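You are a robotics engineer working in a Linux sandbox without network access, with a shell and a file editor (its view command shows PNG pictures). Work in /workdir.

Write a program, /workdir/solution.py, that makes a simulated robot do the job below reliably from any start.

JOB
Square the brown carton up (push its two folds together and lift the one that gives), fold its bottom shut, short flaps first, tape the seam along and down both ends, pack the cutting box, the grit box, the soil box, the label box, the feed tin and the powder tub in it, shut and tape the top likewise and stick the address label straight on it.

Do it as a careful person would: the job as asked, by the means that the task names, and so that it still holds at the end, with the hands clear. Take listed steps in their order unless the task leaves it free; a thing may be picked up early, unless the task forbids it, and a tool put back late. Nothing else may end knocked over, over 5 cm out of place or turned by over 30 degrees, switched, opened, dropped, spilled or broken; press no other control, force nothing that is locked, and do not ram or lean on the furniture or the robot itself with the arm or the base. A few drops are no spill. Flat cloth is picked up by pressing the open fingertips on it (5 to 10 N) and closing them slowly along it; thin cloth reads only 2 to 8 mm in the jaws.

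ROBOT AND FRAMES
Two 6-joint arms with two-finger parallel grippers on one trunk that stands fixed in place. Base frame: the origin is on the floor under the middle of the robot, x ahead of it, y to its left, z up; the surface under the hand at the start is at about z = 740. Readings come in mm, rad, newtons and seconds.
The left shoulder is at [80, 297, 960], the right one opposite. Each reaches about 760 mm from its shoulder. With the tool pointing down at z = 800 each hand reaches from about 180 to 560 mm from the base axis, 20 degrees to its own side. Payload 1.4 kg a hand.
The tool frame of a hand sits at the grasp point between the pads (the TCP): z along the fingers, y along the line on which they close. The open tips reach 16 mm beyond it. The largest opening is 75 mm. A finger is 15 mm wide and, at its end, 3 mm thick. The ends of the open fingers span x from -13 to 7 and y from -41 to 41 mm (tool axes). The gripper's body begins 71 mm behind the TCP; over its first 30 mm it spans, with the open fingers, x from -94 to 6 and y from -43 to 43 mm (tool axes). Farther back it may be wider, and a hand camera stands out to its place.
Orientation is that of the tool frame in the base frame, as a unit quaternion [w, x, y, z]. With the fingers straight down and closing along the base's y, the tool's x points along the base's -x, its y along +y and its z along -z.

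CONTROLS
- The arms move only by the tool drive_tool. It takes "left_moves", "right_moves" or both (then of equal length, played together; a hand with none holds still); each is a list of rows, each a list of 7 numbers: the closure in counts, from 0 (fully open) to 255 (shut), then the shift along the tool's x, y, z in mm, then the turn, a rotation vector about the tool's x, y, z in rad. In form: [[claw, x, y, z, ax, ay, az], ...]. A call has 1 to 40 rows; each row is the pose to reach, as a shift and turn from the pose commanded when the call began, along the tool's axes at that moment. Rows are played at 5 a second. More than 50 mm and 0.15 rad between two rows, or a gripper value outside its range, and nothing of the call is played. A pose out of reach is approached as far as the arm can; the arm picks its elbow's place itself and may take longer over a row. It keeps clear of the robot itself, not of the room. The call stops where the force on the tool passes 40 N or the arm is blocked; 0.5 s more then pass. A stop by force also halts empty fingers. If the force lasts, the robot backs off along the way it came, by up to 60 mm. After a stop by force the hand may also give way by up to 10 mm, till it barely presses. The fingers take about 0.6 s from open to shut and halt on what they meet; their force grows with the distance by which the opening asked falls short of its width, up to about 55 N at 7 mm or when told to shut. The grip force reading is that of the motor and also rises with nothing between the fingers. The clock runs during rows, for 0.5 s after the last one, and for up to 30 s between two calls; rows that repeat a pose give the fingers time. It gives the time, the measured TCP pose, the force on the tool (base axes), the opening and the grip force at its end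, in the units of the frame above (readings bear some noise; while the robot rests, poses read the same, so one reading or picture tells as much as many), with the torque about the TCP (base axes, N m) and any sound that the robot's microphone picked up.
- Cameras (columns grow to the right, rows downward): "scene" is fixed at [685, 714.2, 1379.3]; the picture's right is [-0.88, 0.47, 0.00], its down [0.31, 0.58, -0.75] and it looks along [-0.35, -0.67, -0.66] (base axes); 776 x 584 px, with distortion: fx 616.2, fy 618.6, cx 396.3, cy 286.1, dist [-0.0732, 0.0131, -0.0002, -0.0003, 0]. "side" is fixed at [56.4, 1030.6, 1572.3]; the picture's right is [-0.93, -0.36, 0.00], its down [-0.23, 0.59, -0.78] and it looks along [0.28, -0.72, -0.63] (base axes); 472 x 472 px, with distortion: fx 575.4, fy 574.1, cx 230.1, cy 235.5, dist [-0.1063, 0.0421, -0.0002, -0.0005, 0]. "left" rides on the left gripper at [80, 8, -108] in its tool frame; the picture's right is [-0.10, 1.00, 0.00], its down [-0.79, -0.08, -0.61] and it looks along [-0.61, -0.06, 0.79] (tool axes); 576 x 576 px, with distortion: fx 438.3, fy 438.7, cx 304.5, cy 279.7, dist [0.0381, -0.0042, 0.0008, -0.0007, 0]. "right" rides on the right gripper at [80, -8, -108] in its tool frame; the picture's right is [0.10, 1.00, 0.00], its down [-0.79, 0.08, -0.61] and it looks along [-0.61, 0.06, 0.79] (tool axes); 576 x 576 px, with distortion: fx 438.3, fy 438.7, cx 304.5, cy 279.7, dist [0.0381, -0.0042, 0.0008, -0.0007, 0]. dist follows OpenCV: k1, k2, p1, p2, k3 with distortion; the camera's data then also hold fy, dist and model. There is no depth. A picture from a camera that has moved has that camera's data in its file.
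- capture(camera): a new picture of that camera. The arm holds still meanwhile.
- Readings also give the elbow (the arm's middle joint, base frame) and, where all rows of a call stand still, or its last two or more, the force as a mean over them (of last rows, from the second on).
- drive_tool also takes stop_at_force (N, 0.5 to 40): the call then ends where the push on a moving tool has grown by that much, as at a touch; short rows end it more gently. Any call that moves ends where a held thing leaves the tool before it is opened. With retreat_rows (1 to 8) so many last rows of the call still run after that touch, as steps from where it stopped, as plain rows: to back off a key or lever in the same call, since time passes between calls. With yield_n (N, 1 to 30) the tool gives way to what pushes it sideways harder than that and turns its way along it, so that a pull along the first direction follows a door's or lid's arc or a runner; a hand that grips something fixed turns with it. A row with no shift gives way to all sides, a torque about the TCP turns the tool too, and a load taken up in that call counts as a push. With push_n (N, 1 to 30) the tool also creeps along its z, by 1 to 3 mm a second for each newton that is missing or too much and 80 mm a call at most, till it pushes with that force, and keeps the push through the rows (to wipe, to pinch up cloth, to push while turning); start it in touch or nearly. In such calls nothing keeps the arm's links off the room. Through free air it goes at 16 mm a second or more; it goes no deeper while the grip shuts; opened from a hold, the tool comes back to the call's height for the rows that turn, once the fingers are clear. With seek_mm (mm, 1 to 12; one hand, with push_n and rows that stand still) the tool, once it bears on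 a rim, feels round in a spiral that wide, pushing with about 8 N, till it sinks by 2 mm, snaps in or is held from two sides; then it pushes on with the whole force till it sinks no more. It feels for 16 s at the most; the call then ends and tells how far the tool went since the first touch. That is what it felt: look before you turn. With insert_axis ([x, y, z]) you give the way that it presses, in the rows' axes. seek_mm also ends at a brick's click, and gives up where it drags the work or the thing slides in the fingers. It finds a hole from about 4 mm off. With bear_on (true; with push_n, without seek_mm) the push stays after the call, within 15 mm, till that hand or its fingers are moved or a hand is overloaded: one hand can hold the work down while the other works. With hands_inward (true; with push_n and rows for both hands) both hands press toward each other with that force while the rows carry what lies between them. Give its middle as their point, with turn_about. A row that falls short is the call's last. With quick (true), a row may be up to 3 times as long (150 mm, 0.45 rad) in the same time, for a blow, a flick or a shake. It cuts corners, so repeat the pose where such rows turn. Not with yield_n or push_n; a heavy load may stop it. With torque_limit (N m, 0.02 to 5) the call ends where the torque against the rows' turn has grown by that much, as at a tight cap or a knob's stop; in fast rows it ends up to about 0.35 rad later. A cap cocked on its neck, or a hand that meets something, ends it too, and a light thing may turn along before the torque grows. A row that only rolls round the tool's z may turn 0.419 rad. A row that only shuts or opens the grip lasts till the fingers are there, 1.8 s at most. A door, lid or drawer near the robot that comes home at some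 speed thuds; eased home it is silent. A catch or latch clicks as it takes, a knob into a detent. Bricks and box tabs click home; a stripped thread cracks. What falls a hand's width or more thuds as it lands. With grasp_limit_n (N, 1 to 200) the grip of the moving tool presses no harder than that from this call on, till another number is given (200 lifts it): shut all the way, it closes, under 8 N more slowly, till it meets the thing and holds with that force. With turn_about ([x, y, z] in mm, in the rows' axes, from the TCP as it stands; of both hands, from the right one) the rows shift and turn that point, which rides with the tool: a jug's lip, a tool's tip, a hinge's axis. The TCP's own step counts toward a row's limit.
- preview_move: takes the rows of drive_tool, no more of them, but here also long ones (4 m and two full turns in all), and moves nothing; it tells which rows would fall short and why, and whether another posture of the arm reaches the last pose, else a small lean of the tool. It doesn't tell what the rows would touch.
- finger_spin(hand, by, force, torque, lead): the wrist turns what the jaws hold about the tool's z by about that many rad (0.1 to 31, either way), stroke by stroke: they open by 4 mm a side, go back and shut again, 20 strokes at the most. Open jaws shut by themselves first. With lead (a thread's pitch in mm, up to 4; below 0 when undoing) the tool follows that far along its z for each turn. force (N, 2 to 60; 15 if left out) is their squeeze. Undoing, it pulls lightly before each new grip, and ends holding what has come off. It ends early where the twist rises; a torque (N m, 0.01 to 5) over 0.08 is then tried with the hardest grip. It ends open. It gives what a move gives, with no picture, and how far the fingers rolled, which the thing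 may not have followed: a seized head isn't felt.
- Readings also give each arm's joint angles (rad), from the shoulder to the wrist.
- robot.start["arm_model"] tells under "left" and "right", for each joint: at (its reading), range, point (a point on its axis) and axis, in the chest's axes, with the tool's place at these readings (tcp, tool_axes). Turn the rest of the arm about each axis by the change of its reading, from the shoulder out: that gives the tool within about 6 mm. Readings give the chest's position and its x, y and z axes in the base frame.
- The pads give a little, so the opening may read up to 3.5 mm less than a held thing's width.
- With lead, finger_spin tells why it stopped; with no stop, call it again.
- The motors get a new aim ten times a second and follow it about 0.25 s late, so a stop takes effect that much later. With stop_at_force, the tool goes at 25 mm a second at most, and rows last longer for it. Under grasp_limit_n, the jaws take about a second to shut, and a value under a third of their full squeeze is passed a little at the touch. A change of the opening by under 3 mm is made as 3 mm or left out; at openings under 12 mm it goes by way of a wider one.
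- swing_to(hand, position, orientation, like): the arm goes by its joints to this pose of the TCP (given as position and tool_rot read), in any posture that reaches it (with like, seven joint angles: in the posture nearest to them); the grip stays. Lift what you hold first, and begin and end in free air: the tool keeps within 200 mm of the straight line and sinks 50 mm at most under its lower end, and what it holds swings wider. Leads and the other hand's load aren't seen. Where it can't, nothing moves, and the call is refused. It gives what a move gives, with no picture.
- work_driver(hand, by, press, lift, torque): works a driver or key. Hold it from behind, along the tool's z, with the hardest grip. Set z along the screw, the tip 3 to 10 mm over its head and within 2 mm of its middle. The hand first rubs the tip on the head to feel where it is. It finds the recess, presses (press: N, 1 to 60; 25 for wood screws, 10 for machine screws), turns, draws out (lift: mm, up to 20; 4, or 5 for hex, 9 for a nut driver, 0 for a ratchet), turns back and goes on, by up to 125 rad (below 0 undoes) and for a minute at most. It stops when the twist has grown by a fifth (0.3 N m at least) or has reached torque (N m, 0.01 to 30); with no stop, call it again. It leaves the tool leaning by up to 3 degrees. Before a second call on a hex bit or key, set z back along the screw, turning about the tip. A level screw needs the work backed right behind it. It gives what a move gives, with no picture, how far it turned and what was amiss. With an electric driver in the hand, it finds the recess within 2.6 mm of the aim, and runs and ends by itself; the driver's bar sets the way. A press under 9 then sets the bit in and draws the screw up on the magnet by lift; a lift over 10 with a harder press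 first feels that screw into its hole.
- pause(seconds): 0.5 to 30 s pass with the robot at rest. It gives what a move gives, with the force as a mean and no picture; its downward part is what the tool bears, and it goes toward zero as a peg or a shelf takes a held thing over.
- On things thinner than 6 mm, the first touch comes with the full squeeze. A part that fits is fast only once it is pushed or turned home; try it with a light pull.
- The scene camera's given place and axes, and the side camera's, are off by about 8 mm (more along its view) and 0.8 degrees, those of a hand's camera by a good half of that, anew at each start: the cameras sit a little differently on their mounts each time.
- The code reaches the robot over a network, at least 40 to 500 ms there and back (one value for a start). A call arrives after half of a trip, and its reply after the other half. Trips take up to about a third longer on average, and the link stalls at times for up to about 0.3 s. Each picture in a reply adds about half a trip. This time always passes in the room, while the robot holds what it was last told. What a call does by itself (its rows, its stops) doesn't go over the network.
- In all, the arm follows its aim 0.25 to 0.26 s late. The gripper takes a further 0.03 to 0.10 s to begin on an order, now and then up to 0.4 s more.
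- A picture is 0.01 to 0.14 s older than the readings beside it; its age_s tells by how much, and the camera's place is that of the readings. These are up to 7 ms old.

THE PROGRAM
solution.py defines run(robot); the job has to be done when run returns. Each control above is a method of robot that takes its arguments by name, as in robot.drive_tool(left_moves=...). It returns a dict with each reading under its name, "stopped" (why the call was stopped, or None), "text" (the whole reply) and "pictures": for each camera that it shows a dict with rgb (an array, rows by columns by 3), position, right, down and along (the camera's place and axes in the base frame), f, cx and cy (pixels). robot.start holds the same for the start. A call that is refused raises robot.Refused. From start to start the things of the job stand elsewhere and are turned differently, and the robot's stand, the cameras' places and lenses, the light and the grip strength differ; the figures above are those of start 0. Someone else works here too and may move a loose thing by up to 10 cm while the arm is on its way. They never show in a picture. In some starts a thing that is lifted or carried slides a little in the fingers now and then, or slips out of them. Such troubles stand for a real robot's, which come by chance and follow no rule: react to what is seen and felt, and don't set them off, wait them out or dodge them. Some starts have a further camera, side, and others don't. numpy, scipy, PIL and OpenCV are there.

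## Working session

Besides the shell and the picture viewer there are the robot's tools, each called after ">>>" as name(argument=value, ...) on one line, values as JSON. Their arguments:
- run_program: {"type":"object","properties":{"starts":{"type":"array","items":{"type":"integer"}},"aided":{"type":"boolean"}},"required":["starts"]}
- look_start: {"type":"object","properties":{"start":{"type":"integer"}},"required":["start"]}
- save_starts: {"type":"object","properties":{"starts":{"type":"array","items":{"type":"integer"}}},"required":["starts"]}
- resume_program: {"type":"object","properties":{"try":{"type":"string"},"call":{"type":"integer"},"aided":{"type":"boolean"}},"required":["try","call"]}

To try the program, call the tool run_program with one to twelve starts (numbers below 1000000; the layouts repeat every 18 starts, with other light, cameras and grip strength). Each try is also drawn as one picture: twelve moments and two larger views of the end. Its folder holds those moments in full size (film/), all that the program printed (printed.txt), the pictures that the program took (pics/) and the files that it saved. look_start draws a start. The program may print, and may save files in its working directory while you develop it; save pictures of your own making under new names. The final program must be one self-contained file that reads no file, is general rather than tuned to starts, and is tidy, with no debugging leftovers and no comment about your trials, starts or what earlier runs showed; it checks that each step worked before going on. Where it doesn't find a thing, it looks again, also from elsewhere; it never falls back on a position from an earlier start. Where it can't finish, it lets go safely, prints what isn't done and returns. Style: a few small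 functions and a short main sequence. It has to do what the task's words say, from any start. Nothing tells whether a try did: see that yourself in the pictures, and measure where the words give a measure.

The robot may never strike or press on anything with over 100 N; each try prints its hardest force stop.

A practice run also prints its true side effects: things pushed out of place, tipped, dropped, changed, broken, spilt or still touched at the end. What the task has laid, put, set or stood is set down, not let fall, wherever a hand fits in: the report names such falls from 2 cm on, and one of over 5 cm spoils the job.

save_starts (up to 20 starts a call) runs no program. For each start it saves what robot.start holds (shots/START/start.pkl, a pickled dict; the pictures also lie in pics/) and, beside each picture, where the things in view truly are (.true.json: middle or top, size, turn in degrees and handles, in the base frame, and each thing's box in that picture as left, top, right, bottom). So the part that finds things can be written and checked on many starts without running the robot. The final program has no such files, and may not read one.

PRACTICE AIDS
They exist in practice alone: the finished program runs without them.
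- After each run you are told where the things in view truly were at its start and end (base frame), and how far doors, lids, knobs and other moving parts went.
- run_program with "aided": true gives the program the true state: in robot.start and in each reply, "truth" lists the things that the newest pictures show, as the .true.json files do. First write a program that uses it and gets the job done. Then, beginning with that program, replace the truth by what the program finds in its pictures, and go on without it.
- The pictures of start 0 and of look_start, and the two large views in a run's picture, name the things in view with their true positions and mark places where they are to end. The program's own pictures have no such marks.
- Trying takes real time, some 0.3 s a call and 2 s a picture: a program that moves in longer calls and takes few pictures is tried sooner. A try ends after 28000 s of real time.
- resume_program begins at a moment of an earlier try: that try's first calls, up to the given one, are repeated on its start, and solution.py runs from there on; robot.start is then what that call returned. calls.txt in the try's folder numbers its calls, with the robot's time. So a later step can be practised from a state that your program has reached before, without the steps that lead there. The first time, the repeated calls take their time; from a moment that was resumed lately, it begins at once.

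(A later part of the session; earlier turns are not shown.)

```bash
cd /workdir; cat src/b_arm.py src/c_model.py
```

```text
# ---------------------------------------------------------------- moving the arms

class Arm:
    """One arm: where it truly is, where it is meant to be, and the command that puts it there."""

    def __init__(self, hand):
        self.hand, self.side = hand, SIDE[hand]
        self.error = np.zeros(15)       # joint zeros, place of the foot, seat of the camera
        self.width, self.force = 75., np.zeros(3)
        self.point = TIP                # where the force acts, in the tool's frame
        self.load = []                  # balls round what is held
        self.sense, self.trim = np.zeros(6), np.zeros(6)

    def take(self, reply):
        w, x, y, z = reply[self.hand + '_tool_rot']
        self.read = pose(reply[self.hand + '_position'], Rotation.from_quat([x, y, z, w]).as_matrix())
        self.opening, self.felt = reply[self.hand + '_width'], A(reply[self.hand + '_ft_force'])

    @property
    def T(self):
        q = joints(self.hand, self.read)[0]
        frames = links(self.hand, q)
        bent = sag(frames) - GIVE * torques(frames, apply(self.read, self.point), self.force)
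        return moved(links(self.hand, q + self.error[:6] + bent)[-1], self.error[6:9])

    def angles(self, T, force=np.zeros(3), point=None):
        """The readings that belong to a true pose, the lead that makes a force there, and the margin to the limits."""
        T = moved(T, -self.error[6:9])
        q, margin = joints(self.hand, T)
        frames = links(self.hand, q)
        torque = torques(frames, apply(T, self.point if point is None else point), force)
        q = q - self.error[:6] - sag(frames) + GIVE * torque
        lead = torque / STIFFNESS
        return q, lead, np.minimum(np.minimum(q + lead - LOW, HIGH - q - lead).min(-1), np.maximum(margin, 0) * 3 + margin)

    def balls(self, width=None):
        return np.vstack([hull(self.hand, self.width if width is None else width)] + [(6, *b) for b in self.load])

    def forget(self):
        """After a stop the robot takes the measured pose for its command."""
        self.raw, self.aim = self.read, self.T
        self.force, self.sense, self.trim = np.zeros(3), np.zeros(6), np.zeros(6)

    def commands(self, path, forces):
        """Joint commands along a path that make up for the joints' errors, friction and softness."""
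        q, lead, _ = self.angles(path, forces)
        last, rows = self.angles(self.aim, self.force)[0], []
        for now, push in zip(q, lead):
            step, last = now - last, now
            self.trim = self.trim * np.exp(-np.abs(step) / np.where(step * self.trim < 0, .003, .1))
            self.sense = np.clip(self.sense + step / .003, -1, 1)
            rows.append(now + push + FRICTION * self.sense + self.trim)
        return np.clip(rows, LOW + .01, HIGH - .01)


class Rig:
    """The robot, moved by true poses and by the forces that the hands are to exert."""

    def __init__(self, robot):
        self.robot, self.arms = robot, [Arm(hand) for hand in HANDS]
        self.left, self.right = self.arms
        self.take(robot.start)
        for arm in self.arms:
            self.zero(arm)

    def take(self, reply):
        self.clock = reply.get('clock', getattr(self, 'clock', 0))
        for arm in self.arms:
            if arm.hand + '_position' in reply:
                arm.take(reply)

    def call(self, name, **arguments):
        reply = getattr(self.robot, name)(**arguments)
        self.take(reply)
        return reply

    def other(self, arm):
        return self.right if arm is self.left else self.left

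    def wait(self, seconds):
        self.call('pause', seconds=float(np.clip(seconds, .5, 30)))

    def zero(self, arm):
        """Makes the robot's command known by setting it to the pose that is read."""
        T = arm.read
        x, y, z, w = Rotation.from_matrix(ori(T)).as_quat()
        self.call('swing_to', hand=arm.hand, position=pos(T).tolist(), orientation=[w, x, y, z])
        arm.forget()
        arm.raw = T

    def send(self, commands, **options):
        """Plays joint commands {arm: rows}, with more rows where the steps are long. Tells why it stopped, if it did."""
        poses = {arm: np.concatenate([[arm.raw], links(arm.hand, q)[-1]]) for arm, q in commands.items()}
        steps = np.max([np.maximum(norm(np.diff(pos(T), axis=0)) / 46, apart(ori(T[1:]), ori(T[:-1])) / 8)
                        for T in poses.values()], axis=0)
        index, part = A([(i, (k + 1) / n) for i, n in enumerate(np.floor(steps).astype(int) + 1) for k in range(n)]).T
        for first in range(0, len(index), 40):
            i, moves, ends = index[first:first + 40].astype(int), {}, {}
            for arm, T in poses.items():
                rows = between(T[i], T[i + 1], part[first:first + 40])
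                ends[arm], rows = rows[-1], inv(arm.raw) @ rows
                closure = np.full(len(rows), np.clip(255 * (1 - arm.width / 75), 0, 255))
                moves[arm.hand + '_moves'] = np.c_[closure, pos(rows), rotvec(ori(rows))].tolist()
            reply = self.call('drive_tool', **moves, **options)
            for arm in poses:
                arm.raw = ends[arm]
            if reply['stopped'] or 'out of reach' in reply['text']:
                for arm in poses:
                    arm.forget() if reply['stopped'] else self.zero(arm)
                return reply['stopped'] or 'out of reach'

    def move(self, paths, forces=None, speed=150, rest=0, **options):
        """Moves arms together along {arm: poses}; the {arm: forces} that they exert change from pose to pose."""
        keys, pushes = {}, {}
        for arm, path in paths.items():
            keys[arm] = np.concatenate([[arm.aim], np.reshape(path, (-1, 4, 4))])
            force = (forces or {}).get(arm, arm.force)
            pushes[arm] = np.vstack([arm.force, np.broadcast_to(force, (len(keys[arm]) - 1, 3))])
        spans = np.max([np.max([norm(np.diff(apply(T, arm.point), axis=0)) / speed,
                                apart(ori(T[1:]), ori(T[:-1])) / min(36, 12 + speed / 5),
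                                norm(np.diff(pushes[arm], axis=0)) / 12], axis=0) for arm, T in keys.items()], axis=0)
        clock = np.r_[0, np.cumsum(spans + 1e-6)]
        count = int(np.ceil(clock[-1] * 5))
        u = np.interp(np.arange(1, count + rest + 1) / count * clock[-1], clock, np.arange(len(clock)))
        i = np.minimum(u.astype(int), len(spans) - 1)
        commands = {}
        for arm, T in keys.items():
            force = pushes[arm][i] + (u - i)[:, None] * (pushes[arm][i + 1] - pushes[arm][i])
            commands[arm] = arm.commands(between(T[i], T[i + 1], u - i, arm.point), force)
            arm.aim, arm.force = T[-1], force[-1]
        return self.send(commands, **options)

    def grip(self, arm, width, **options):
        arm.width = width
        return self.move({arm: arm.aim}, rest=3, **options)

    def settle(self, *arms, within=1., tries=4):
        """Corrects what is left of the position error of hands that touch nothing."""
        for _ in range(tries):
            commands = {}
            for arm in arms:
                if max(norm(apply(arm.T, arm.point) - apply(arm.aim, arm.point)), 2 * apart(ori(arm.T), ori(arm.aim))) > within:
                    now = joints(arm.hand, arm.read)[0]
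                    want, lead, _ = arm.angles(arm.aim, arm.force)
                    short, lag = want - now, joints(arm.hand, arm.raw)[0] - now - lead
                    way = np.sign(short)
                    lag = np.where(np.abs(short) > .0008, way * np.maximum(way * lag, .75 * FRICTION), lag - short)
                    arm.sense = np.clip(lag / FRICTION, -1, 1)
                    arm.trim = np.clip(lag - FRICTION * arm.sense, -.04, .04)
                    commands[arm] = arm.commands(A([arm.aim] * 2), arm.force)
            if not commands or self.send(commands):
                return

    def room(self, arm, q, balls, boxes, partner=None):
        """The free distance round each ball of an arm: to the boxes, and to the other arm at a pose (False: leave it out)."""
        centres = ball_centres(arm.hand, q, balls)
        room = clearance(centres, [PLATFORM] + boxes)
        if partner is not False:
            other = self.other(arm)
            theirs = other.balls()
            theirs = theirs[theirs[:, 4] > 4]
            points = ball_centres(other.hand, joints(other.hand, other.aim if partner is None else partner)[0], theirs)
            squares = (centres ** 2).sum(-1)[..., None] - 2 * centres @ points.T + (points ** 2).sum(-1)
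            room = np.minimum(room, (np.sqrt(np.abs(squares)) - theirs[:, 4]).min(-1) - 8)
        return room - balls[:, 4]

    def strain(self, arm, poses, boxes, force=np.zeros(3), width=None, partner=None, point=None):
        """A cost for each pose: near 0 with room to spare, over 20 at a joint's limit or in a collision."""
        point = arm.point if point is None else point
        q, _, margin = arm.angles(poses, force, point)
        cost = (np.maximum(0, .22 - margin) / .09) ** 2 + 50 * (margin < .02)
        balls = arm.balls(width)
        reach = np.where(balls[:, 0] < 6, 200, np.hypot(balls[:, 1] - point[0], balls[:, 3] - point[2]))
        balls, need, fit = balls[reach > 22], np.minimum(20, reach[reach > 22] / 5), margin > 0
        if fit.any():
            room = (self.room(arm, q[fit] + arm.error[:6], balls, boxes, partner) / need).min(-1)
            cost[fit] += 8 * np.maximum(0, 1 - room) ** 2 + 12 * (room < 0)
        return cost

    def travel(self, arm, goal, boxes, speed=200):
        """Takes an arm round the boxes and the other arm to a pose."""
        ends = A([arm.aim, goal])
        lifts = [moved(ends, lift * Z - back * ends[:, :3, 2]) for lift, back in ((0, 60), (70, 0), (140, 0), (130, 80), (240, 0))]
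        spots = [pose((x, y * arm.side, z), turn(Y, -50) @ DOWN) for x in (330, 450) for y in (150, 380) for z in (1000, 1150)]
        nodes, margin = joints(arm.hand, np.concatenate([ends, *lifts, spots]))
        nodes = np.vstack([np.clip(nodes[:2], LOW, HIGH), nodes[2:][margin[2:] > .05]])
        balls = arm.balls()
        need = np.minimum(22, self.room(arm, nodes[:2], balls, boxes) - 1)
        origin = ball_centres(arm.hand, nodes[:2], balls)

        def leg(i, j):
            size = np.abs(nodes[i] - nodes[j]).max()
            return np.linspace(nodes[i], nodes[j], int(size / .04) + 2)

        def cost(i, j):
            q = leg(i, j)
            gone = norm(ball_centres(arm.hand, q, balls)[:, None] - origin)
            lack = np.minimum(22, (need + gone / 6).min(1)) - self.room(arm, q, balls, boxes)
            return np.maximum(0, lack.max(-1)).sum() / 4

        queue, done = [(0, True, (0,))], set()
        while True:
            total, checked, route = heapq.heappop(queue)
            if route[-1] in done:
                continue
            if not checked:
                heapq.heappush(queue, (total + cost(*route[-2:]), True, route))
            elif route[-1] == 1:
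                break
            else:
                done.add(route[-1])
                for j in set(range(len(nodes))) - done:
                    heapq.heappush(queue, (total + .1 + norm((nodes[j] - nodes[route[-1]]) * [1, 1, 1, .6, .6, .3]), False, route + (j,)))
        path = links(arm.hand, np.vstack([leg(i, j)[1:] for i, j in zip(route, route[1:])]))[-1]
        path[-1] = goal
        return self.move({arm: path}, speed=speed)


def smoothest(orientations, costs, stiffness=1.):
    """Picks one orientation for each stage so that their costs and the turns between them are least."""
    keep = [np.argsort(c)[:500] for c in costs]
    options = [np.broadcast_to(orientations, (len(costs),) + orientations.shape[-3:][-3:])[i][k] for i, k in enumerate(keep)]
    total, back = costs[0][keep[0]], []
    for before, now, c, k in zip(options, options[1:], costs[1:], keep[1:]):
        turns = 3 - now.reshape(-1, 9) @ before.reshape(-1, 9).T
        ways = total + 15 * stiffness * turns
        back.append(ways.argmin(1))
        total = ways.min(1) + c[k]
    picks = [total.argmin()]
    for b in back[::-1]:
        picks.insert(0, b[picks[0]])
    return A([o[i] for o, i in zip(options, picks)]), max(c[k[i]] for c, k, i in zip(costs, keep, picks))


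# ---------------------------------------------------------------- the carton's build

LENGTH, WIDTH, HEIGHT, FLAP, CARD = 240., 170., 101., 86., 3.5


class Carton:
    """x runs along the long walls, z along the tube. The flaps are counted +x, +y, -x, -y, first at the +z end."""

    def __init__(self, T, corner=90., flaps=(0,) * 8):
        self.T, self.corner, self.flaps = T, corner, A(flaps, float)

    def but(self, **changes):
        return Carton(**{**vars(self), **changes})

    def folded(self, angles):
        flaps = self.flaps.copy()
        flaps[list(angles)] = list(angles.values())
        return self.but(flaps=flaps)

    def wall(self, k):
        """A wall's frame: at its middle, x outward, z along the tube."""
        across = A([cos(self.corner), sin(self.corner), 0])
        middle, out = (WIDTH / 2 * across, Y) if k % 2 else (LENGTH / 2 * X, np.cross(across, Z))
        sign = 1 if k % 4 < 2 else -1
        return self.T @ pose(sign * (middle + CARD / 2 * out), axes(Z, sign * out))

    def flap(self, k, bend=None):
        """A flap's frame: at the middle of its crease, x outward, z toward its free edge."""
        end = pose(R=turn(X, 180. * (k > 3))) @ pose((0, 0, HEIGHT / 2 - (0 if k % 2 else 4)))
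        return self.wall(k) @ end @ pose(R=turn(Y, -(self.flaps[k] if bend is None else bend)))

    def panels(self):
        spans = (WIDTH, LENGTH) * 4
        walls = [box(self.wall(k), (CARD, spans[k], HEIGHT - (0 if k % 2 else 8))) for k in range(4)]
        return walls + [box(self.flap(k) @ pose(FLAP / 2 * Z), (CARD, spans[k] - 6, FLAP)) for k in range(8)]
```

```bash
cd /workdir; cat src/f_square.py src/g_turn.py; cat dev/lib.py dev/aid.py dev/exp.py solution.py
```

```text
# ---------------------------------------------------------------- squaring up

TIP_CORNERS = A([(x, y, 16) for x in (-8, 6) for y in (-3, 3)], float)


def lying(fold, across, corner, tilt=0.):
    """The carton with its left fold at `fold`, opened to `corner` and tipped to the left by `tilt`."""
    R = axes(np.cross(across, Z), across) @ turn(Z, tilt)
    return Carton(pose(fold + R @ (LENGTH / 2 * X + WIDTH / 2 * A([cos(corner), sin(corner), 0])), R), corner)


def folds(carton):
    """The left and the right fold of a lying carton."""
    half = LENGTH / 2 * X + WIDTH / 2 * A([cos(carton.corner), sin(carton.corner), 0])
    return apply(carton.T, -half), apply(carton.T, half)


def leading_edge(R, way):
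    """The point of the shut fingertips that is foremost along a way."""
    ahead = TIP_CORNERS @ times(R.swapaxes(-1, -2), way)[..., None]
    weights = np.exp(2 * (ahead - ahead.max(-2, keepdims=True)))
    return (weights * TIP_CORNERS).sum(-2) / weights.sum(-2)


def fingertip_path(rig, arm, stages, stiffness=1.):
    """Poses for the shut fingertips through stages of (point, force, boxes, cost of each orientation)."""
    costs = []
    for point, force, boxes, liking in stages:
        cost, fair = liking + 100., liking < 25
        cost[fair] = liking[fair] + rig.strain(arm, placed(point, ORIENTATIONS[fair], TIP), boxes, force, 0, False, TIP)
        costs.append(cost)
    turns, worst = smoothest(ORIENTATIONS, costs, stiffness); rig.worst = worst
    print('   path', arm.hand, round(worst, 1), [(int(heading(R[:, 2])), int(angle(R[:, 2], -Z)), int(heading(R[:, 0]))) for R in turns])  # DEV
    return placed(A([s[0] for s in stages]), turns, TIP)


def pointing(direction, slack):
    return (angle(ORIENTATIONS[:, :, 2], direction) / slack) ** 2


def poking(way, height):
    """How ill each orientation suits a poke at a height, with the fingertips on the table."""
    edge = times(ORIENTATIONS, leading_edge(ORIENTATIONS, way))
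    rise = edge[:, 2] - (ORIENTATIONS[:, 2] @ TIP_CORNERS.T).min(-1)
    behind = times(ORIENTATIONS, leading_edge(ORIENTATIONS, way)) @ way - (ORIENTATIONS @ A([(-17, -6, 0), (-17, 6, 0), (6, -6, 0), (6, 6, 0)]).T).transpose(0, 2, 1).dot(way).max(-1)
    return ((rise - height) / .7) ** 2 + np.maximum(0, 4 - behind) ** 2


def drag(rig, flat, shift, room):
    """Slides the flat carton with a fingertip on its middle."""
    arm, top = rig.right, pos(flat.T) * [1, 1, 0] + (TABLE + 13) * Z
    path = fingertip_path(rig, arm, [(p, -6 * Z, room + flat.panels(), pointing(-Z, 30)) for p in (top, top + shift)], 20)
    arm.width, arm.point = 0, TIP
    rig.travel(arm, moved(path[0], 25 * Z), room + flat.panels())
    rig.move({arm: path[[0, 0, 1, 1]]}, {arm: [0 * Z, -6 * Z, -6 * Z + 3 * unit(shift), 0 * Z]}, speed=50)
    rig.move({arm: moved(path[1], 40 * Z)})


def open_up(rig, flat, room):
    """Pushes the folds together and lifts the right one until the carton is about square."""
    left, right = rig.arms
    start, across = folds(flat)[0], unit(flat.T[:3, 0] * [1, 1, 0])
    corners = (2, 12, 25, 40, 55, 72, 88)
    stages = [lying(start + across * WIDTH * max(0, cos(25) - cos(c)), across, c) for c in corners]
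    near, far = np.moveaxis(A([folds(c) for c in stages]), 1, 0)
    push = A([22, 18, 9, 8, 8, 7, 5])[:, None] * unit(near - far)
    push -= A([0, 3, 4, 4, 4, 5, 7])[:, None] * A([cos(c) * across + sin(c) * Z for c in corners])
    resist = -(push @ across)[:, None] * across - A([3, 2, 0, 0, 0, 0, 0])[:, None] * Z
    near += A([-1, -1, 3, 8, 13, 16, 18])[:, None] * Z + A([0, 0, 0, 3, 2, 0, -4])[:, None] * across
    far[0, 2] = TABLE + 5
    likes = [poking(across, 3.8)] * 2 + [pointing(across - Z, 30)] * 5
    held = fingertip_path(rig, left, [(p, f, room + c.panels(), k) for p, f, c, k in zip(near, resist, stages, likes)], 3)
    likes = [poking(-across, 10.)] * 2 + [pointing(-across * k - Z, 15) for k in (.8, .8, .7, .6, .4)]
    lifted = fingertip_path(rig, right, [(p, f, room + c.panels(), k) for p, f, c, k in zip(far, push, stages, likes)], 3)
    for arm, path, way in ((left, held, across), (right, lifted, -across)):
        arm.width, arm.point = 0, leading_edge(ori(path[0]), way)
        rig.travel(arm, moved(path[0], 25 * Z - 10 * way), room + flat.panels())
    rig.move({left: moved(held[0], -8 * across), right: moved(lifted[0], 12 * across)}, speed=60)
    rig.move({left: left.aim, right: right.aim}, {left: -1.5 * Z, right: -1.5 * Z}); brief(rig, 'down')  # DEV
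    far[0, 2] = TABLE + 10
    lifted = placed(far, ori(lifted), right.point)
    rig.move({left: held[0], right: lifted[0]}, {left: 4 * across - 2 * Z, right: -4 * across - 2 * Z}, speed=30); brief(rig, 'in')  # DEV
    rig.move({left: held[0], right: lifted[0]}, {left: resist[0], right: push[0]}); brief(rig, 'squeeze')  # DEV
    rig.move({left: held[1], right: lifted[1]}, {left: resist[1], right: push[1]}, speed=25); brief(rig, 'lift'); true_carton(rig, 'lift')  # DEV
    rig.move({left: held[2:], right: lifted[2:]}, {left: resist[2:], right: push[2:]}, speed=50); brief(rig, 'up'); true_carton(rig, 'up')  # DEV
    rig.move({left: moved(left.aim, 30 * Z - 30 * across), right: right.aim}, {left: 0 * Z, right: -12 * Z - 2 * across}, speed=50)
    brief(rig, 'alone')  # DEV


def over_bend(rig, carton, room, seconds):
    """Presses the carton past square until it lies on its left wall, holds it there and lets it spring back."""
    left, right = rig.arms
    start, across = folds(carton)[0], unit(carton.T[:3, 0] * [1, 1, 0])
    plan = ((carton.corner, 0, 0), (112, 0, 0), (135, 0, 0), (135, 22, 20), (135, 45, 40), (120, 60, 40), (105, 75, 40), (88, 92, 40))
    stages = [lying(start + slide * across, across, corner, tilt) for corner, tilt, slide in plan]
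    points = [apply(c.wall(1), (CARD / 2, LENGTH / 2 - 85, 0)) for c in stages]
    forces = A([(-1, 7), (-1, 7), (0, 7), (1, 7), (2, 7), (1, 3), (.5, .5), (0, 0)]) @ A([across, -Z])
    path = fingertip_path(rig, left, [(p, f, room + c.panels(), pointing(-c.wall(1)[:3, 0], 40)) for p, f, c in zip(points, forces, stages)])
    left.point = TIP
    rig.travel(left, moved(path[0], 25 * Z), room + carton.panels())
    rig.move({left: [path[0]] * 2}, {left: [0 * Z, forces[0]]}, speed=50); brief(rig, 'on top')  # DEV
    rig.move({left: path[1], right: [moved(right.aim, 5 * across)]}, {left: forces[1], right: 0 * Z}, speed=50)
    rig.move({right: moved(right.aim, 50 * across + 60 * Z)}); true_carton(rig, 'handed')  # DEV
    rig.move({left: path[2:5]}, {left: forces[2:5]}, speed=70); brief(rig, 'bent'); true_carton(rig, 'bent')  # DEV
    rig.wait(seconds)
    rig.move({left: path[5:]}, {left: forces[5:]}, speed=50); brief(rig, 'rel')  # DEV
    rig.move({left: moved(left.aim, 25 * Z - 40 * across)})
    return stages[-1].but(corner=90.)


# ---------------------------------------------------------------- turning the carton between both hands

SQUEEZE = 7.


def wall_hold(rig, arm, stages, room):
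    """The best way for a hand to bear on its long wall through the stages: with spread tips that steer, and with shut ones."""
    k = 1 if stages[0].T[1, 1] * arm.side > 0 else 3
    walls = A([c.wall(k) @ pose(CARD / 2 * X) for c in stages])
    boxes = [room + [box(c.T, (LENGTH + 7, WIDTH + 7, HEIGHT + 2 * FLAP))] for c in stages]
    forces = -SQUEEZE * walls[:, :3, 0]
    leans, spins = np.arange(-40, 41, 10), np.arange(0, 360, 15)
    local = turn(X, spins)[:, None] @ axes(-X, Z) @ turn(Y, leans)
    costs = A([rig.strain(arm, placed(pos(w), (ori(w) @ local).reshape(-1, 3, 3), TIP), b, f, 70, False, TIP).reshape(len(spins), -1)
               for w, b, f in zip(walls, boxes, forces)]) + (leans / 40) ** 2
    spin = (costs.min(2).max(0) + costs.min(2).mean(0)).argmin()
    turns, worst = smoothest(local[spin], costs[:, spin], 30)
    spread = Record(path=placed(pos(walls), ori(walls) @ turns, TIP), cost=worst, width=70, forces=forces)
    print('   spread', arm.hand, round(worst, 1), spins[spin], [int(angle(R[:, 2], -X)) for R in turns])  # DEV
    if worst < 4:
        return [spread]
    path = fingertip_path(rig, arm, [(pos(w), f, b, pointing(f, 35)) for w, b, f in zip(walls, boxes, forces)], 3)
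    return [spread, Record(path=path, cost=4 + rig.worst, width=0, forces=forces)]


def somersault(carton, place, degrees):
    """Stages from a carton on the table to one turned head over heels that stands at a place (a level frame)."""
    stages = [carton]
    level = pose(pos(carton.T), axes(Z, np.cross(carton.T[:3, 1] * np.sign(carton.T[1, 1]), Z)))
    own = ori(level).T @ ori(carton.T)
    parts = np.linspace(0, 1, int(abs(degrees) / 22) + 1)
    for part, lift in [(p, 28) for p in parts] + [(1, -1)]:
        frame = between(level, place, part)
        R = ori(frame) @ turn(Y, part * degrees) @ own
        height = np.abs(R[2]) @ (LENGTH / 2 + CARD, WIDTH / 2 + CARD, HEIGHT / 2 + FLAP)
        stages.append(carton.but(T=pose((*pos(frame)[:2], TABLE + height + lift), R)))
    return stages


def carry(rig, stages, room):
    """Squeezes the carton between both hands and takes it through the stages."""
    pairs = [p for p in itertools.product(*[wall_hold(rig, arm, stages, room) for arm in rig.arms]) if p[0].width or p[1].width]
    holds = dict(zip(rig.arms, min(pairs, key=lambda p: p[0].cost + p[1].cost)))
    for arm, hold in holds.items():
        arm.width, arm.point = hold.width, TIP
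        rig.travel(arm, moved(hold.path[0], -22 * unit(hold.forces[0])), room + stages[0].panels())
    rig.move({a: moved(h.path[0], -6 * unit(h.forces[0])) for a, h in holds.items()}, speed=50)
    rig.settle(*rig.arms, within=1.5, tries=2)
    rig.move({a: h.path[[0, 0]] for a, h in holds.items()}, {a: [0 * Z, h.forces[0]] for a, h in holds.items()}, speed=30, rest=2)
    brief(rig, 'squeezed'); true_carton(rig, 'sq')  # DEV
    for i in range(1, len(stages) - 1):
        rig.move({a: h.path[i] for a, h in holds.items()}, {a: h.forces[i] for a, h in holds.items()}, speed=70); c = true_carton(rig, 'mid')  # DEV
        print('     ', [[apply(inv(c.wall(k)), apply(a.T, (-1, y, 16))).round() for y in (-37, 37)] for a, k in zip(rig.arms, (1, 3))], [a.felt.round() for a in rig.arms])
    rig.move({a: h.path[[-1, -1]] for a, h in holds.items()}, {a: [h.forces[-1], 0 * Z] for a, h in holds.items()}, speed=30)
    rig.move({a: moved(a.aim, -30 * unit(h.forces[-1])) for a, h in holds.items()}, speed=60)

import glob,pickle,time,os
for f in sorted(glob.glob('/workdir/src/[a-y]_*.py')): exec(compile(open(f).read(),f,'exec'))
np.set_printoptions(precision=1,suppress=True,linewidth=170)
exec(compile(open('/workdir/dev/aid.py').read(),'aid.py','exec'))
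# practice helpers
_call=Rig.call
def call(s,name,**k):
    s.n=getattr(s,'n',0)+1; r=_call(s,name,**k); s.last=r
    for t in r.get('truth',[]) if r.get('pictures') else []: s.__dict__.setdefault('truth',{})[t['name'].replace('brown carton ','')]=dict(t,n=s.n)
    if name=='drive_tool':
        extra=[l for l in r['text'].split('\n') if not l.startswith(('left_','right_','chest','clock','stops so far','left joints','right joints'))]
        if extra: print('  >',s.n,str(extra)[:260])
    return r
Rig.call=call
def save(rig,name,**more):
    d={k:v for k,v in vars(rig).items() if k not in('robot','last','shots')}; pickle.dump((d,more),open(f'/workdir/dev/st_{name}.pkl','wb')); print('saved',name,'call',rig.n)
def load(robot,name):
    d,more=pickle.load(open(f'/workdir/dev/st_{name}.pkl','rb')); rig=Rig.__new__(Rig); rig.__dict__.update(d); rig.robot=robot; rig.take(robot.start); return rig,Record(**more)
def start0(robot):
    rig=Rig(robot); th=np.load('/workdir/dev/th0.npy'); th[6:9]+=[3,-3,8.5]; th[21:24]+=[3,-3,8.5]
    rig.truth={t['name'].replace('brown carton ',''):dict(t,n=0) for t in robot.start.get('truth',[])}
    for a,y in zip(rig.arms,(th[:15],th[15:30])): a.error=y; a.aim=a.T
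    return rig
def snap(rig,c):
    p=rig.call('capture',camera=c)['pictures'][c]; p['cam']=c; rig.__dict__.setdefault('shots',[]).append(p); return p
def sheet(ps,cols=4,h=400,name='a',crop=None):
    ims=[]
    for p in ps:
        i=p['rgb'][...,::-1]
        if crop and p.get('cam') in crop: x0,y0,x1,y1=crop[p['cam']]; i=i[y0:y1,x0:x1]
        ims.append(cv2.resize(np.ascontiguousarray(i),(i.shape[1]*h//i.shape[0],h),interpolation=cv2.INTER_AREA))
    rows=[np.hstack(ims[i:i+cols]) for i in range(0,len(ims),cols)]; w=max(r.shape[1] for r in rows)
    cv2.imwrite(f'/workdir/pics/{name}.png',np.vstack([np.pad(r,((0,0),(0,w-r.shape[1]),(0,0))) for r in rows]))
def brief(rig,tag='',*arms):
    print(f'{tag} [{rig.n} {rig.clock:.0f}s]',' | '.join(f"{a.hand[0]} {apply(a.T,a.point).round()} e{(apply(a.T,a.point)-apply(a.aim,a.point)).round()} r{apart(ori(a.T),ori(a.aim)):.0f} F{a.felt.round()} w{a.opening:.0f}" for a in arms or rig.arms))
def truth_carton(t,like=None):
    """z toward the bottom end, x along A->D"""
    th=[v['now'] if k!='back wall' else 180-v['now'] for k,v in t.items() if k.endswith('wall')]
    th=np.mean(th) if th else like.corner if like else 2
    c=Carton(pose(),th); P=[];Q=[]
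    for k,n in enumerate(('right','back','left','front')):
        key=n+' wall' if n!='front' else 'brown carton'
        if key in t: P.append(pos(c.wall(k))); Q.append(t[key]['centre'])
        for j,e in ((k,'bottom'),(k+4,'top')):
            if f'{n} {e} flap' in t:
                v=t[f'{n} {e} flap']; c.flaps[j]=v['now']; P+=[pos(c.flap(j)),apply(c.flap(j),43*Z)]; Q+=[v['pivot'],v['centre']]
    P,Q=A(P),A(Q); R=Rotation.align_vectors(Q-Q.mean(0),P-P.mean(0))[0].as_matrix(); c.T=pose(Q.mean(0)-R@P.mean(0),R); return c
def true_carton(rig,tag=None,cams=('scene','side'),keep=True):
    n=rig.n
    for c in cams: snap(rig,c)
    if not keep: del rig.shots[-len(cams):]
    t={k:v for k,v in rig.truth.items() if v['n']>n or not cams}; c=truth_carton(t)
    for j in range(8):
        k=('right','back','left','front')[j%4]+(' bottom flap',' top flap')[j//4]
        if k not in t and k in rig.truth: c.flaps[j]=rig.truth[k]['now']
    if tag is not None: print(f'{tag} [{rig.n} {rig.clock:.0f}s] at',pos(c.T).round(),'x',(100*c.T[:3,0]).round(),'z',(100*c.T[:3,2]).round(),f'corner {c.corner:.0f}',c.flaps.round())
    return c
def true_boxes(rig,skip=()):
    out=[]
    for k,t in rig.truth.items():
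        if k in skip or 'size' not in t or 'centre' not in t or k=='brown carton': continue
        R=turn(Z,float(t['yaw']))
        if k=='address label': out.append(box(pose(A(t['centre'])-38*Z,R),(100,120,76)))
        elif k=='leaflet': out.append(box(pose(t['centre'],R@turn(X,-28.)),(420,6,300)))
        else: out.append(box(pose(t['centre'],R),t['size']))
    return out
from lib import *
def run(robot):
    rig,m=load(robot,'lie'); room=m.room; c=m.c
    st=somersault(c,pose((400,-20,0)),90); holds={a:wall_hold(rig,a,st,room)[0] for a in rig.arms}
    for a,h in holds.items(): print(a.hand,'normal in tool',(100*ori(h.path[0]).T@unit(h.forces[0])).round())
    h=holds[rig.left]; h.path=fingertip_path(rig,rig.left,[(apply(T,TIP),f,room+[box(s.T,(247,177,273))],pointing(f,20)) for T,f,s in zip(h.path,h.forces,st)],10); h.width=0
    print('normal in tool',[(100*ori(T).T@unit(f)).round() for T,f in zip(h.path,h.forces)])
    for arm, hold in holds.items():
        arm.width, arm.point = hold.width, TIP
        rig.travel(arm, moved(hold.path[0], -22 * unit(hold.forces[0])), room + st[0].panels())
    rig.move({a: h.path[[0, 0]] for a, h in holds.items()}, {a: [0 * Z, h.forces[0]] for a, h in holds.items()}, speed=30, rest=2)
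    def see(tag):
        c=true_carton(rig,None,keep=False); print(tag,rig.clock,round(c.corner),[apply(inv(c.wall(k)), apply(a.T, (-1, 0, 16))).round().tolist() for a, k in zip(rig.arms, (1, 3))],[a.felt.round().tolist() for a in rig.arms]); return c.corner<108
    def to(i,k=1,**o): rig.move({a: h.path[i] for a, h in holds.items()}, {a: k*h.forces[i] for a, h in holds.items()}, **{'speed':70,**o}); return see(i)
    for i in (1,2,3,4,5,4,3,2,1,2,3,4,5):
        if not to(i): break
import sys; sys.path.insert(0,'/workdir/dev')
def run(robot):
    import contextlib, traceback
    with open('/workdir/dev/log.txt','a',buffering=1) as f, contextlib.redirect_stdout(f):
        try:
            import exp; exp.run(robot)
        except Exception: traceback.print_exc(file=f)
```

```bash
cd /workdir; cat dev/calib.py dev/ba.py; sed -n 1,89p dev/rob.py; cat dev/lay.py dev/sh.py; ls runs | tail -5
```

```text
from ba import *
SAG=np.radians([0,.05,.03,.35,1.4,0])
def weight_torque(h,q):
    Ls=links(h,q); ms=[(1,[0,0,132],1.4),(2,[122,0,55],1.0),(3,[40,0,20],.45),(4,[0,0,0],.4),(5,[70,0,0],.7)]
    ax=[Ls[0][:3,2],Ls[1][:3,1],Ls[2][:3,1],Ls[3][:3,1],Ls[4][:3,2],Ls[5][:3,0]]
    out=np.zeros(6)
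    for j in range(1,5):
        m=sum((app(Ls[k],c)-Ls[j][:3,3])*w for k,c,w in ms if k>=j); out[j]=9.81e-3*(ax[j][1]*m[0]-ax[j][0]*m[1])
    return out
def nudge(x): return pose(x[:3],rot(x[3:6]))
def true_pose(h,q,y): return pose(y[6:9])@fk(h,q+y[:6]+SAG*weight_torque(h,q))
SL={'left':slice(0,15),'right':slice(15,30),'scene':slice(30,36),'side':slice(36,42)}
PRI=np.r_[np.tile(np.r_[np.radians([1.5,1.5,1.5,3,3,3]),[7]*3,[3.5]*3,[.007]*3],2),np.tile(np.r_[[10]*3,[.014]*3],2)]
def place(p,th):
    y=th[SL[p['cam']]]
    if p['cam'] not in H: return cam_pose(p)@nudge(y)
    if 'qq' not in p: p['qq']=ik(p['cam'],p['T'])[0]; p['qs']=p['qq']+SAG*weight_torque(p['cam'],p['qq'])
    return pose(y[6:9])@fk(p['cam'],p['qs']+y[:6])@nudge(y[9:])@inv(p['T'])@cam_pose(p)
def diff(a,b): return np.r_[a[:3,3]-b[:3,3],rv(a[:3,:3]@b[:3,:3].T)]
def kbundle(L,th,ci,pi,n,scales):
    th=th.copy(); C=A([place(p,th) for p in L]); P=points(C,ci,pi,n); N=len(C); K=len(P)
    Wv=np.diag(np.concatenate([1/np.repeat([.8,.002] if p['cam'] in H else [.05,1e-4],3)**2 for p in L]))
    for sc in scales:
        R=C[ci,:3,:3]; D=P[pi]-C[ci,:3,3]; Q=np.einsum('nji,nj->ni',R,D); z=np.maximum(Q[:,2:],20); e=(n-Q[:,:2]/z)*440
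        Jq=np.zeros((len(n),2,3)); Jq[:,0,0]=Jq[:,1,1]=1; Jq[:,:,2]=-Q[:,:2]/z; Jp=(Jq*440/z[:,:,None])@R.transpose(0,2,1)
        Jc=np.concatenate([-Jp,Jp@skew(D)],2); w=1/(1+(e*e).sum(1)/sc**2)/max(.7,sc/3)**2
        U=np.zeros((N,6,6)); V=np.zeros((K,3,3)); gc=np.zeros((N,6)); gp=np.zeros((K,3)); W=np.zeros((N,K,6,3))
        wc=Jc.transpose(0,2,1)*w[:,None,None]; wp=Jp.transpose(0,2,1)*w[:,None,None]
        np.add.at(U,ci,wc@Jc); np.add.at(V,pi,wp@Jp); np.add.at(gc,ci,(wc@e[...,None])[...,0]); np.add.at(gp,pi,(wp@e[...,None])[...,0]); W[ci,pi]=wc@Jp
        Vi=np.linalg.inv(V+1e-4*np.eye(3)); Y=(W@Vi).transpose(0,2,1,3).reshape(6*N,3*K); Wm=W.transpose(0,2,1,3).reshape(6*N,3*K)
        S=sp.block_diag(U).toarray()-Y@Wm.T; g=gc.ravel()-Y@gp.ravel()
        M=[place(p,th) for p in L]; r=np.concatenate([diff(m,c) for m,c in zip(M,C)]); Jm=np.zeros((6*N,42))
        for i,p in enumerate(L):
            for k in range(42)[SL[p['cam']]]: Jm[6*i:6*i+6,k]=diff(place(p,th+1e-4*np.eye(42)[k]),M[i])/1e-4
        Hs=np.block([[S+Wv,-Wv@Jm],[-Jm.T@Wv,Jm.T@Wv@Jm+np.diag(PRI**-2)]]); d=np.linalg.solve(Hs,np.r_[g+Wv@r,-Jm.T@Wv@r-th/PRI**2])
        dc=d[:6*N]; th+=d[6*N:]; P+=(Vi@(gp-(Wm.T@dc).reshape(K,3))[...,None])[...,0]
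        for i,x in enumerate(dc.reshape(N,6)): C[i]=pose(C[i,:3,3]+x[:3],rot(x[3:])@C[i,:3,:3])
    return th,C,P,np.linalg.norm(e,axis=1)
def calibrate(L):
    feats(L); th=np.zeros(42)
    ci,pi,n=tracks(L,[place(p,th) for p in L],.12,True); th,C,P,e=kbundle(L,th,ci,pi,n,(30,15,8,4,2,1,1))
    ci,pi,n=tracks(L,C,.005,False); th,C,P,e=kbundle(L,th,ci,pi,n,(4,2,1,.7,.7))
    return th,C,P,ci,pi,e
if __name__=='__main__':
    from gauge import gauge
    L,T=pickle.load(open('cal0.pkl','rb')); th,C,P,ci,pi,e=calibrate(L); print(np.median(e))
    for h in SL: y=th[SL[h]]; print(h,np.degrees(y[:6]) if h in H else '',y[-9:-6] if h in H else '',y[-6:-3],np.degrees(y[-3:]))
    gauge(L,T,C,P,ci,pi,e); np.save('th0.npy',th)
from rob import *
import scipy.sparse as sp, itertools, time
def rays(p,uv):
    return cv2.undistortPoints(np.asarray(uv,float).reshape(-1,1,2),Kmat(p),A(p['dist'],float)).reshape(-1,2)
def proj(p,C,P):
    Q=app(inv(C),P); return cv2.projectPoints(Q.reshape(-1,1,3),np.zeros(3),np.zeros(3),Kmat(p),A(p['dist'],float))[0].reshape(-1,2)
def feats(L):
    sift=cv2.SIFT_create(1500,contrastThreshold=.02); M={}
    for h in H:
        ims=[p['rgb'].mean(2) for p in L if p['cam']==h]
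        if ims:
            m=(np.percentile(ims,85,axis=0)<100); m[:200]=0; m[480:]=1
            M[h]=(1-cv2.dilate(m.astype(np.uint8),np.ones((15,15))))*255
    for p in L:
        g=cv2.cvtColor(p['rgb'],cv2.COLOR_RGB2GRAY); k,d=sift.detectAndCompute(g,M.get(p['cam']))
        p['uv']=A([x.pt for x in k])-.25; p['n']=rays(p,p['uv']); p['d']=np.sqrt(d/d.sum(1,keepdims=True))
def tri(C1,n1,C2,n2):
    a=np.c_[n1,np.ones(len(n1))]@C1[:3,:3].T; b=np.c_[n2,np.ones(len(n2))]@C2[:3,:3].T
    a/=np.linalg.norm(a,axis=1)[:,None]; b/=np.linalg.norm(b,axis=1)[:,None]; t=C2[:3,3]-C1[:3,3]
    c=(a*b).sum(1); s=(a@t-c*(b@t))/(1-c*c+1e-9); u=(c*(a@t)-b@t)/(1-c*c+1e-9)
    P=C1[:3,3]+a*s[:,None]; Q=C2[:3,3]+b*u[:,None]
    return (P+Q)/2,np.where((s>60)&(u>60),np.linalg.norm(P-Q,axis=1)/np.sqrt(s*s+u*u),9)
def tracks(L,C,tol,ransac):
    par={}
    def find(x):
        while par.setdefault(x,x)!=x: x=par[x]
        return x
    for i,j in itertools.combinations(range(len(L)),2):
        S=L[i]['d']@L[j]['d'].T; D=np.sqrt(np.maximum(2-2*S,0)); b=D.argmin(1); a=np.arange(len(b)); d2=np.partition(D,1,axis=1)
        ok=(D.argmin(0)[b]==a)&(d2[:,0]<.8*d2[:,1])&(d2[:,0]<.5); a,b=a[ok],b[ok]
        if len(a)<8: continue
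        P,e=tri(C[i],L[i]['n'][a],C[j],L[j]['n'][b]); ok=(e<tol)&(P[:,2]>600)&(P[:,0]>150)&(np.abs(P).max(1)<1300); a,b=a[ok],b[ok]
        if ransac:
            if len(a)<15: continue
            E,m=cv2.findEssentialMat(L[i]['n'][a],L[j]['n'][b],np.eye(3),cv2.RANSAC,.999,.002); m=m.ravel()>0; a,b=a[m],b[m]
            if len(a)<15: continue
        for x,y in zip(a,b): par[find((i,x))]=find((j,y))
    G={}
    for x in list(par): G.setdefault(find(x),[]).append(x)
    G=[g for g in G.values() if len(g)>=3 and len({i for i,_ in g})==len(g)]
    return A([i for g in G for i,_ in g]),A([k for k,g in enumerate(G) for _ in g]),A([L[i]['n'][x] for g in G for i,x in g])
def skew(v): return np.cross(np.eye(3),np.asarray(v)[...,None,:])
def points(C,ci,pi,n):
    C=A(C); d=np.einsum('nij,nj->ni',C[ci,:3,:3],np.c_[n,np.ones(len(n))]); d/=np.linalg.norm(d,axis=1)[:,None]
    M=np.eye(3)-d[:,:,None]*d[:,None]; S=np.zeros((pi.max()+1,3,3)); r=np.zeros((pi.max()+1,3))
    np.add.at(S,pi,M); np.add.at(r,pi,np.einsum('nij,nj->ni',M,C[ci,:3,3])); return np.linalg.solve(S+1e-6*np.eye(3),r[...,None])[...,0]
def bundle(C0,C,ci,pi,n,fixed={},sig=(15,.08),scales=(20,10,5,5,3,2,2,1,1,1,.7,.7,.7,.7)):
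    C=A(C); P=points(C,ci,pi,n); N=len(C); K=len(P)
    for k,x in fixed.items(): P[k]=x
    for sc in scales:
        R=C[ci,:3,:3]; D=P[pi]-C[ci,:3,3]; Q=np.einsum('nji,nj->ni',R,D); z=np.maximum(Q[:,2:],20); e=(n-Q[:,:2]/z)*440
        Jq=np.zeros((len(n),2,3)); Jq[:,0,0]=Jq[:,1,1]=1; Jq[:,:,2]=-Q[:,:2]/z; Jp=(Jq*440/z[:,:,None])@R.transpose(0,2,1)
        Jc=np.concatenate([-Jp,Jp@skew(D)],2); w=1/(1+(e*e).sum(1)/sc**2)/.5**2
        U=np.zeros((N,6,6)); V=np.zeros((K,3,3)); gc=np.zeros((N,6)); gp=np.zeros((K,3)); W=np.zeros((N,K,6,3))
        wc=Jc.transpose(0,2,1)*w[:,None,None]; wp=Jp.transpose(0,2,1)*w[:,None,None]
        np.add.at(U,ci,wc@Jc); np.add.at(V,pi,wp@Jp); np.add.at(gc,ci,(wc@e[...,None])[...,0]); np.add.at(gp,pi,(wp@e[...,None])[...,0]); W[ci,pi]=wc@Jp
        V+=1e-4*np.eye(3)
        for k,x in fixed.items(): V[k]+=np.eye(3)*2; gp[k]+=2*(x-P[k])
        pr=1/np.repeat(sig,3)**2
        for i in range(N): U[i]+=np.diag(pr); gc[i]+=pr*np.r_[C0[i][:3,3]-C[i,:3,3],rv(C0[i][:3,:3]@C[i,:3,:3].T)]
        Vi=np.linalg.inv(V); Y=(W@Vi).transpose(0,2,1,3).reshape(6*N,3*K); Wm=W.transpose(0,2,1,3).reshape(6*N,3*K)
        S=sp.block_diag(U).toarray()-Y@Wm.T; dc=np.linalg.solve(S,gc.ravel()-Y@gp.ravel())
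        P+=(Vi@(gp-(Wm.T@dc).reshape(K,3))[...,None])[...,0]
        for i,d in enumerate(dc.reshape(N,6)): C[i]=pose(C[i,:3,3]+d[:3],rot(d[3:])@C[i,:3,:3])
    return C,P,np.linalg.norm(e,axis=1)
if __name__=='__main__':
    import sys
    L,T=pickle.load(open(sys.argv[1],'rb')); t=time.time(); feats(L); C0=[cam_pose(p) for p in L]
    ci,pi,n=tracks(L,C0,.12,True); C,P,e=bundle(C0,C0,ci,pi,n); print(len(P),np.median(e),time.time()-t)
    ci,pi,n=tracks(L,C,.004,False); C,P,e=bundle(C0,C,ci,pi,n,scales=(3,2,1,1,.7,.7,.7,.7)); print(len(P),np.median(e),(e<1).mean())
    cnt=np.bincount(ci[e<1],minlength=len(L))
    for p,c,c0,k in list(zip(L,C,C0,cnt))[::2]: print(p['cam'],k,c[:3,3]-c0[:3,3],np.degrees(rv(c[:3,:3]@c0[:3,:3].T)))
    pickle.dump((C,P,ci,pi,n,e),open(sys.argv[1]+'.ba','wb'))
from kin import *
import pickle, cv2, os
np.set_printoptions(precision=1,suppress=True,linewidth=170)
H=('left','right')
def between(T0,T1,f): return pose(T0[:3,3]+f*(T1[:3,3]-T0[:3,3]),T0[:3,:3]@rot(f*rv(T0[:3,:3].T@T1[:3,:3])))
def gap(T0,T1): return np.linalg.norm(T1[:3,3]-T0[:3,3]),np.linalg.norm(rv(T0[:3,:3].T@T1[:3,:3]))
def counts(w): return float(np.clip(255*(1-w/75.),0,255))
class Bot:
    def __init__(s,robot,state=None):
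        s.robot=robot; s.r={}; s.take(robot.start); s.n=0; s.log=[]; s.mem={}
        if state: s.__dict__.update(pickle.load(open(state,'rb')))
        else:
            s.cmd={h:s.T(h) for h in H}; s.w={h:75. for h in H}
    def save(s,name):
        pickle.dump({k:getattr(s,k) for k in('cmd','w','r','n','mem')},open(f'/workdir/dev/st_{name}.pkl','wb')); print('saved',name,'call',s.n)
    def call(s,f,**k):
        s.n+=1; r=getattr(s.robot,f)(**k); s.take(r); return r
    def take(s,r): s.r.update({k:v for k,v in r.items() if k!='pictures'})
    def T(s,h): return pose(s.r[h+'_position'],quat2R(s.r[h+'_tool_rot']))
    def q(s,h): return canon(h,s.r[h+'_joint angles'])
    def F(s,h): return A(s.r[h+'_ft_force'])
    def truth(s): return {t['name'].replace('brown carton ',''):t for t in s.r.get('truth',[])}
    def snap(s,c,name=None):
        p=s.call('capture',camera=c)['pictures'][c]
        if c in H: p['q']=s.q(c); p['T']=s.T(c); p['F']=s.F(c); p['cmd']=s.cmd[c]; p['w']=s.r[c+'_width']
        p['cam']=c; s.log.append(p)
        if name: cv2.imwrite(name+'.png',p['rgb'][...,::-1])
        return p
    def play(s,rows,**k):
        """rows: {hand:[(T,width)]}"""
        n=max(map(len,rows.values()))
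        for i in range(0,n,40):
            part={h:[v[min(j,len(v)-1)] for j in range(i,min(n,i+40))] for h,v in rows.items()}; mv={}
            for h,v in part.items():
                I=inv(s.cmd[h]); mv[h+'_moves']=[[counts(w),*map(float,(I@T)[:3,3]),*map(float,rv((I@T)[:3,:3]))] for T,w in v]
            r=s.call('drive_tool',**mv,**k)
            for h,v in part.items(): s.cmd[h],s.w[h]=v[-1]
            if r['stopped']:
                print('STOP',r['stopped'])
                for h in part: s.cmd[h]=s.T(h)
                return r['stopped']
    def go(s,left=None,right=None,v=150,av=.6,wl=None,wr=None,hold=0,**k):
        P={h:(list(p) if isinstance(p,(list,tuple)) else [p]) for h,p in zip(H,(left,right)) if p is not None}
        W={'left':wl,'right':wr}
        for h in H:
            if W[h] is not None: P.setdefault(h,[s.cmd[h]])
        m=max(map(len,P.values()))
        for h,p in P.items():
            P[h]=[s.cmd[h]]+p+[p[-1]]*(m-len(p))
            for T in p:
                q,mg=ik(h,T)
                if mg<0: print('REACH',h,T[:3,3],np.degrees(q),round(mg,2)); break
        t=np.cumsum([0]+[max(1e-6,*(max(g[0]/v,g[1]/av) for g in (gap(p[i],p[i+1]) for p in P.values()))) for i in range(m)])
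        n=max(1,int(np.ceil(t[-1]*5))); u=np.interp(np.arange(1,n+1)/n*t[-1],t,np.arange(m+1)); rows={}
        for h,p in P.items():
            w=s.w[h] if W[h] is None else W[h]
            rows[h]=[(between(p[min(int(x),m-1)],p[min(int(x),m-1)+1],x-min(int(x),m-1)),w) for x in u]; rows[h]+=[rows[h][-1]]*hold
        return s.play(rows,**k)
    def swing(s,h,T):
        q,mg=ik(h,T)
        if mg<0: print('REACH',h,T[:3,3],np.degrees(q),round(mg,2))
        r=s.call('swing_to',hand=h,position=[float(x) for x in T[:3,3]],orientation=R2quat(T[:3,:3]),like=uncanon(h,q))
        s.cmd[h]=T.copy()
        if r['stopped']: print('STOP swing',r['stopped']); s.cmd[h]=s.T(h)
    def joint(s,left=None,right=None,**k):
        P={}
        for h,T in zip(H,(left,right)):
            if T is not None:
                a=ik(h,s.cmd[h])[0]; b=ik(h,T)[0]; P[h]=[fk(h,a+(b-a)*f) for f in np.linspace(0,1,13)[1:]]
        return s.go(**P,**{'v':220,'av':.7,**k})
    def show(s,h,tag=''):
        T=s.T(h); c=s.cmd[h]
        print(tag,h[0],'p',T[:3,3],'err',T[:3,3]-c[:3,3],'rerr',np.degrees(rv(T[:3,:3]@c[:3,:3].T)),'F',s.F(h),'w',s.r[h+'_width'],s.r[h+'_grasp_force'])
def cam_pose(p): return pose(p['position'],np.column_stack([p['right'],p['down'],p['along']]))
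def Kmat(p): return A([[p['f'],0,p['cx']],[0,p.get('fy',p['f']),p['cy']],[0,0,1]])
def sheet(ps,name,cols=3,h=480):
    ims=[cv2.resize(p['rgb'][...,::-1],(int(h*4/3) if p['cam']=='scene' else h,h),interpolation=cv2.INTER_AREA) for p in ps]
    rows=[np.hstack(ims[i:i+cols]) for i in range(0,len(ims),cols)]; w=max(r.shape[1] for r in rows)
    cv2.imwrite('/workdir/pics/'+name+'.png',np.vstack([np.pad(r,((0,0),(0,w-r.shape[1]),(0,0))) for r in rows]))
MOUNT={h:pose([80,8*SIDE[h],-107.5],aim([-.609,-.06*SIDE[h],.791],[-.098*SIDE[h],.995,0])) for h in H}
def look_from(h,eye,target,up=None):
    """tool pose that puts the camera at eye with target in the upper middle of the picture"""
    best=None
    for a in range(0,360,10):
        d=unit(A(target,float)-eye); R=aim(d,[0.01,.02,1])@Rz(a)@Rx(-10); T=pose(eye,R)@inv(MOUNT[h]); q,m=ik(h,T)
        low=min(app(T,P)[2] for P in ([0,40,16],[0,-40,16],[-94,0,-71],[-44,0,-200]))
        sc=min(m,.3)-.05*abs(q[5])-max(0,830-low)/100
        if best is None or sc>best[0]: best=(sc,T,m)
    return best[1]
from lib import *
import json
def truth_of(s):
    t={}
    for f in glob.glob(f'/workdir/shots/{s}/pics/*.true.json'): t.update({x['name'].replace('brown carton ',''):x for x in json.load(open(f))['things']})
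    return t
if __name__=='__main__':
  for s in range(18):
    t=truth_of(s); c=truth_carton(t); F=pose(pos(c.T)*[1,1,0],axes(Z,-c.T[:3,2])); I=inv(F)
    def corners(k): v=t[k]; return apply(I@pose(v['centre'],turn(Z,float(v['yaw']))),A([(a,b,0) for a in(-.5,.5) for b in(-.5,.5)])*v['size'])
    out=f"{s:2d} {pos(c.T)[:2].round()} {heading(F[:3,0]):.0f}"
    if 'address label' in t: L=corners('address label'); out+=f" label x{L[:,0].min():.0f} y{L[:,1].mean():.0f}"
    if 'green tape gun' in t: G=corners('green tape gun'); out+=f" gun ymax{G[:,1].max():.0f} x{G[:,0].mean():.0f}"
    for k in t:
        if k.split()[-1] in('box','tin','tub'): P=corners(k); out+=f" {k[0]}({P[:,0].mean():.0f},{P[:,1].min():.0f})"
    print(out)
import sys,glob,cv2,numpy as np
# sh.py run pattern [cols] [h] [first] [last]
a=sys.argv; fs=sorted(glob.glob(f'/workdir/runs/{a[1]}*/pics/*{a[2]}*.png')); cols=int(a[3]) if len(a)>3 else 4; h=int(a[4]) if len(a)>4 else 400
if len(a)>5: fs=fs[int(a[5]):int(a[6]) if len(a)>6 else None]
ims=[cv2.imread(f) for f in fs]; ims=[cv2.resize(i,(i.shape[1]*h//i.shape[0],h),interpolation=cv2.INTER_AREA) for i in ims]
rows=[np.hstack(ims[i:i+cols]) for i in range(0,len(ims),cols)]; w=max(r.shape[1] for r in rows)
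cv2.imwrite('/workdir/pics/a.png',np.vstack([np.pad(r,((0,0),(0,w-r.shape[1]),(0,0))) for r in rows])); print(len(fs))
032_start0
033_start0
034_start0
035_start0
036_start0
```

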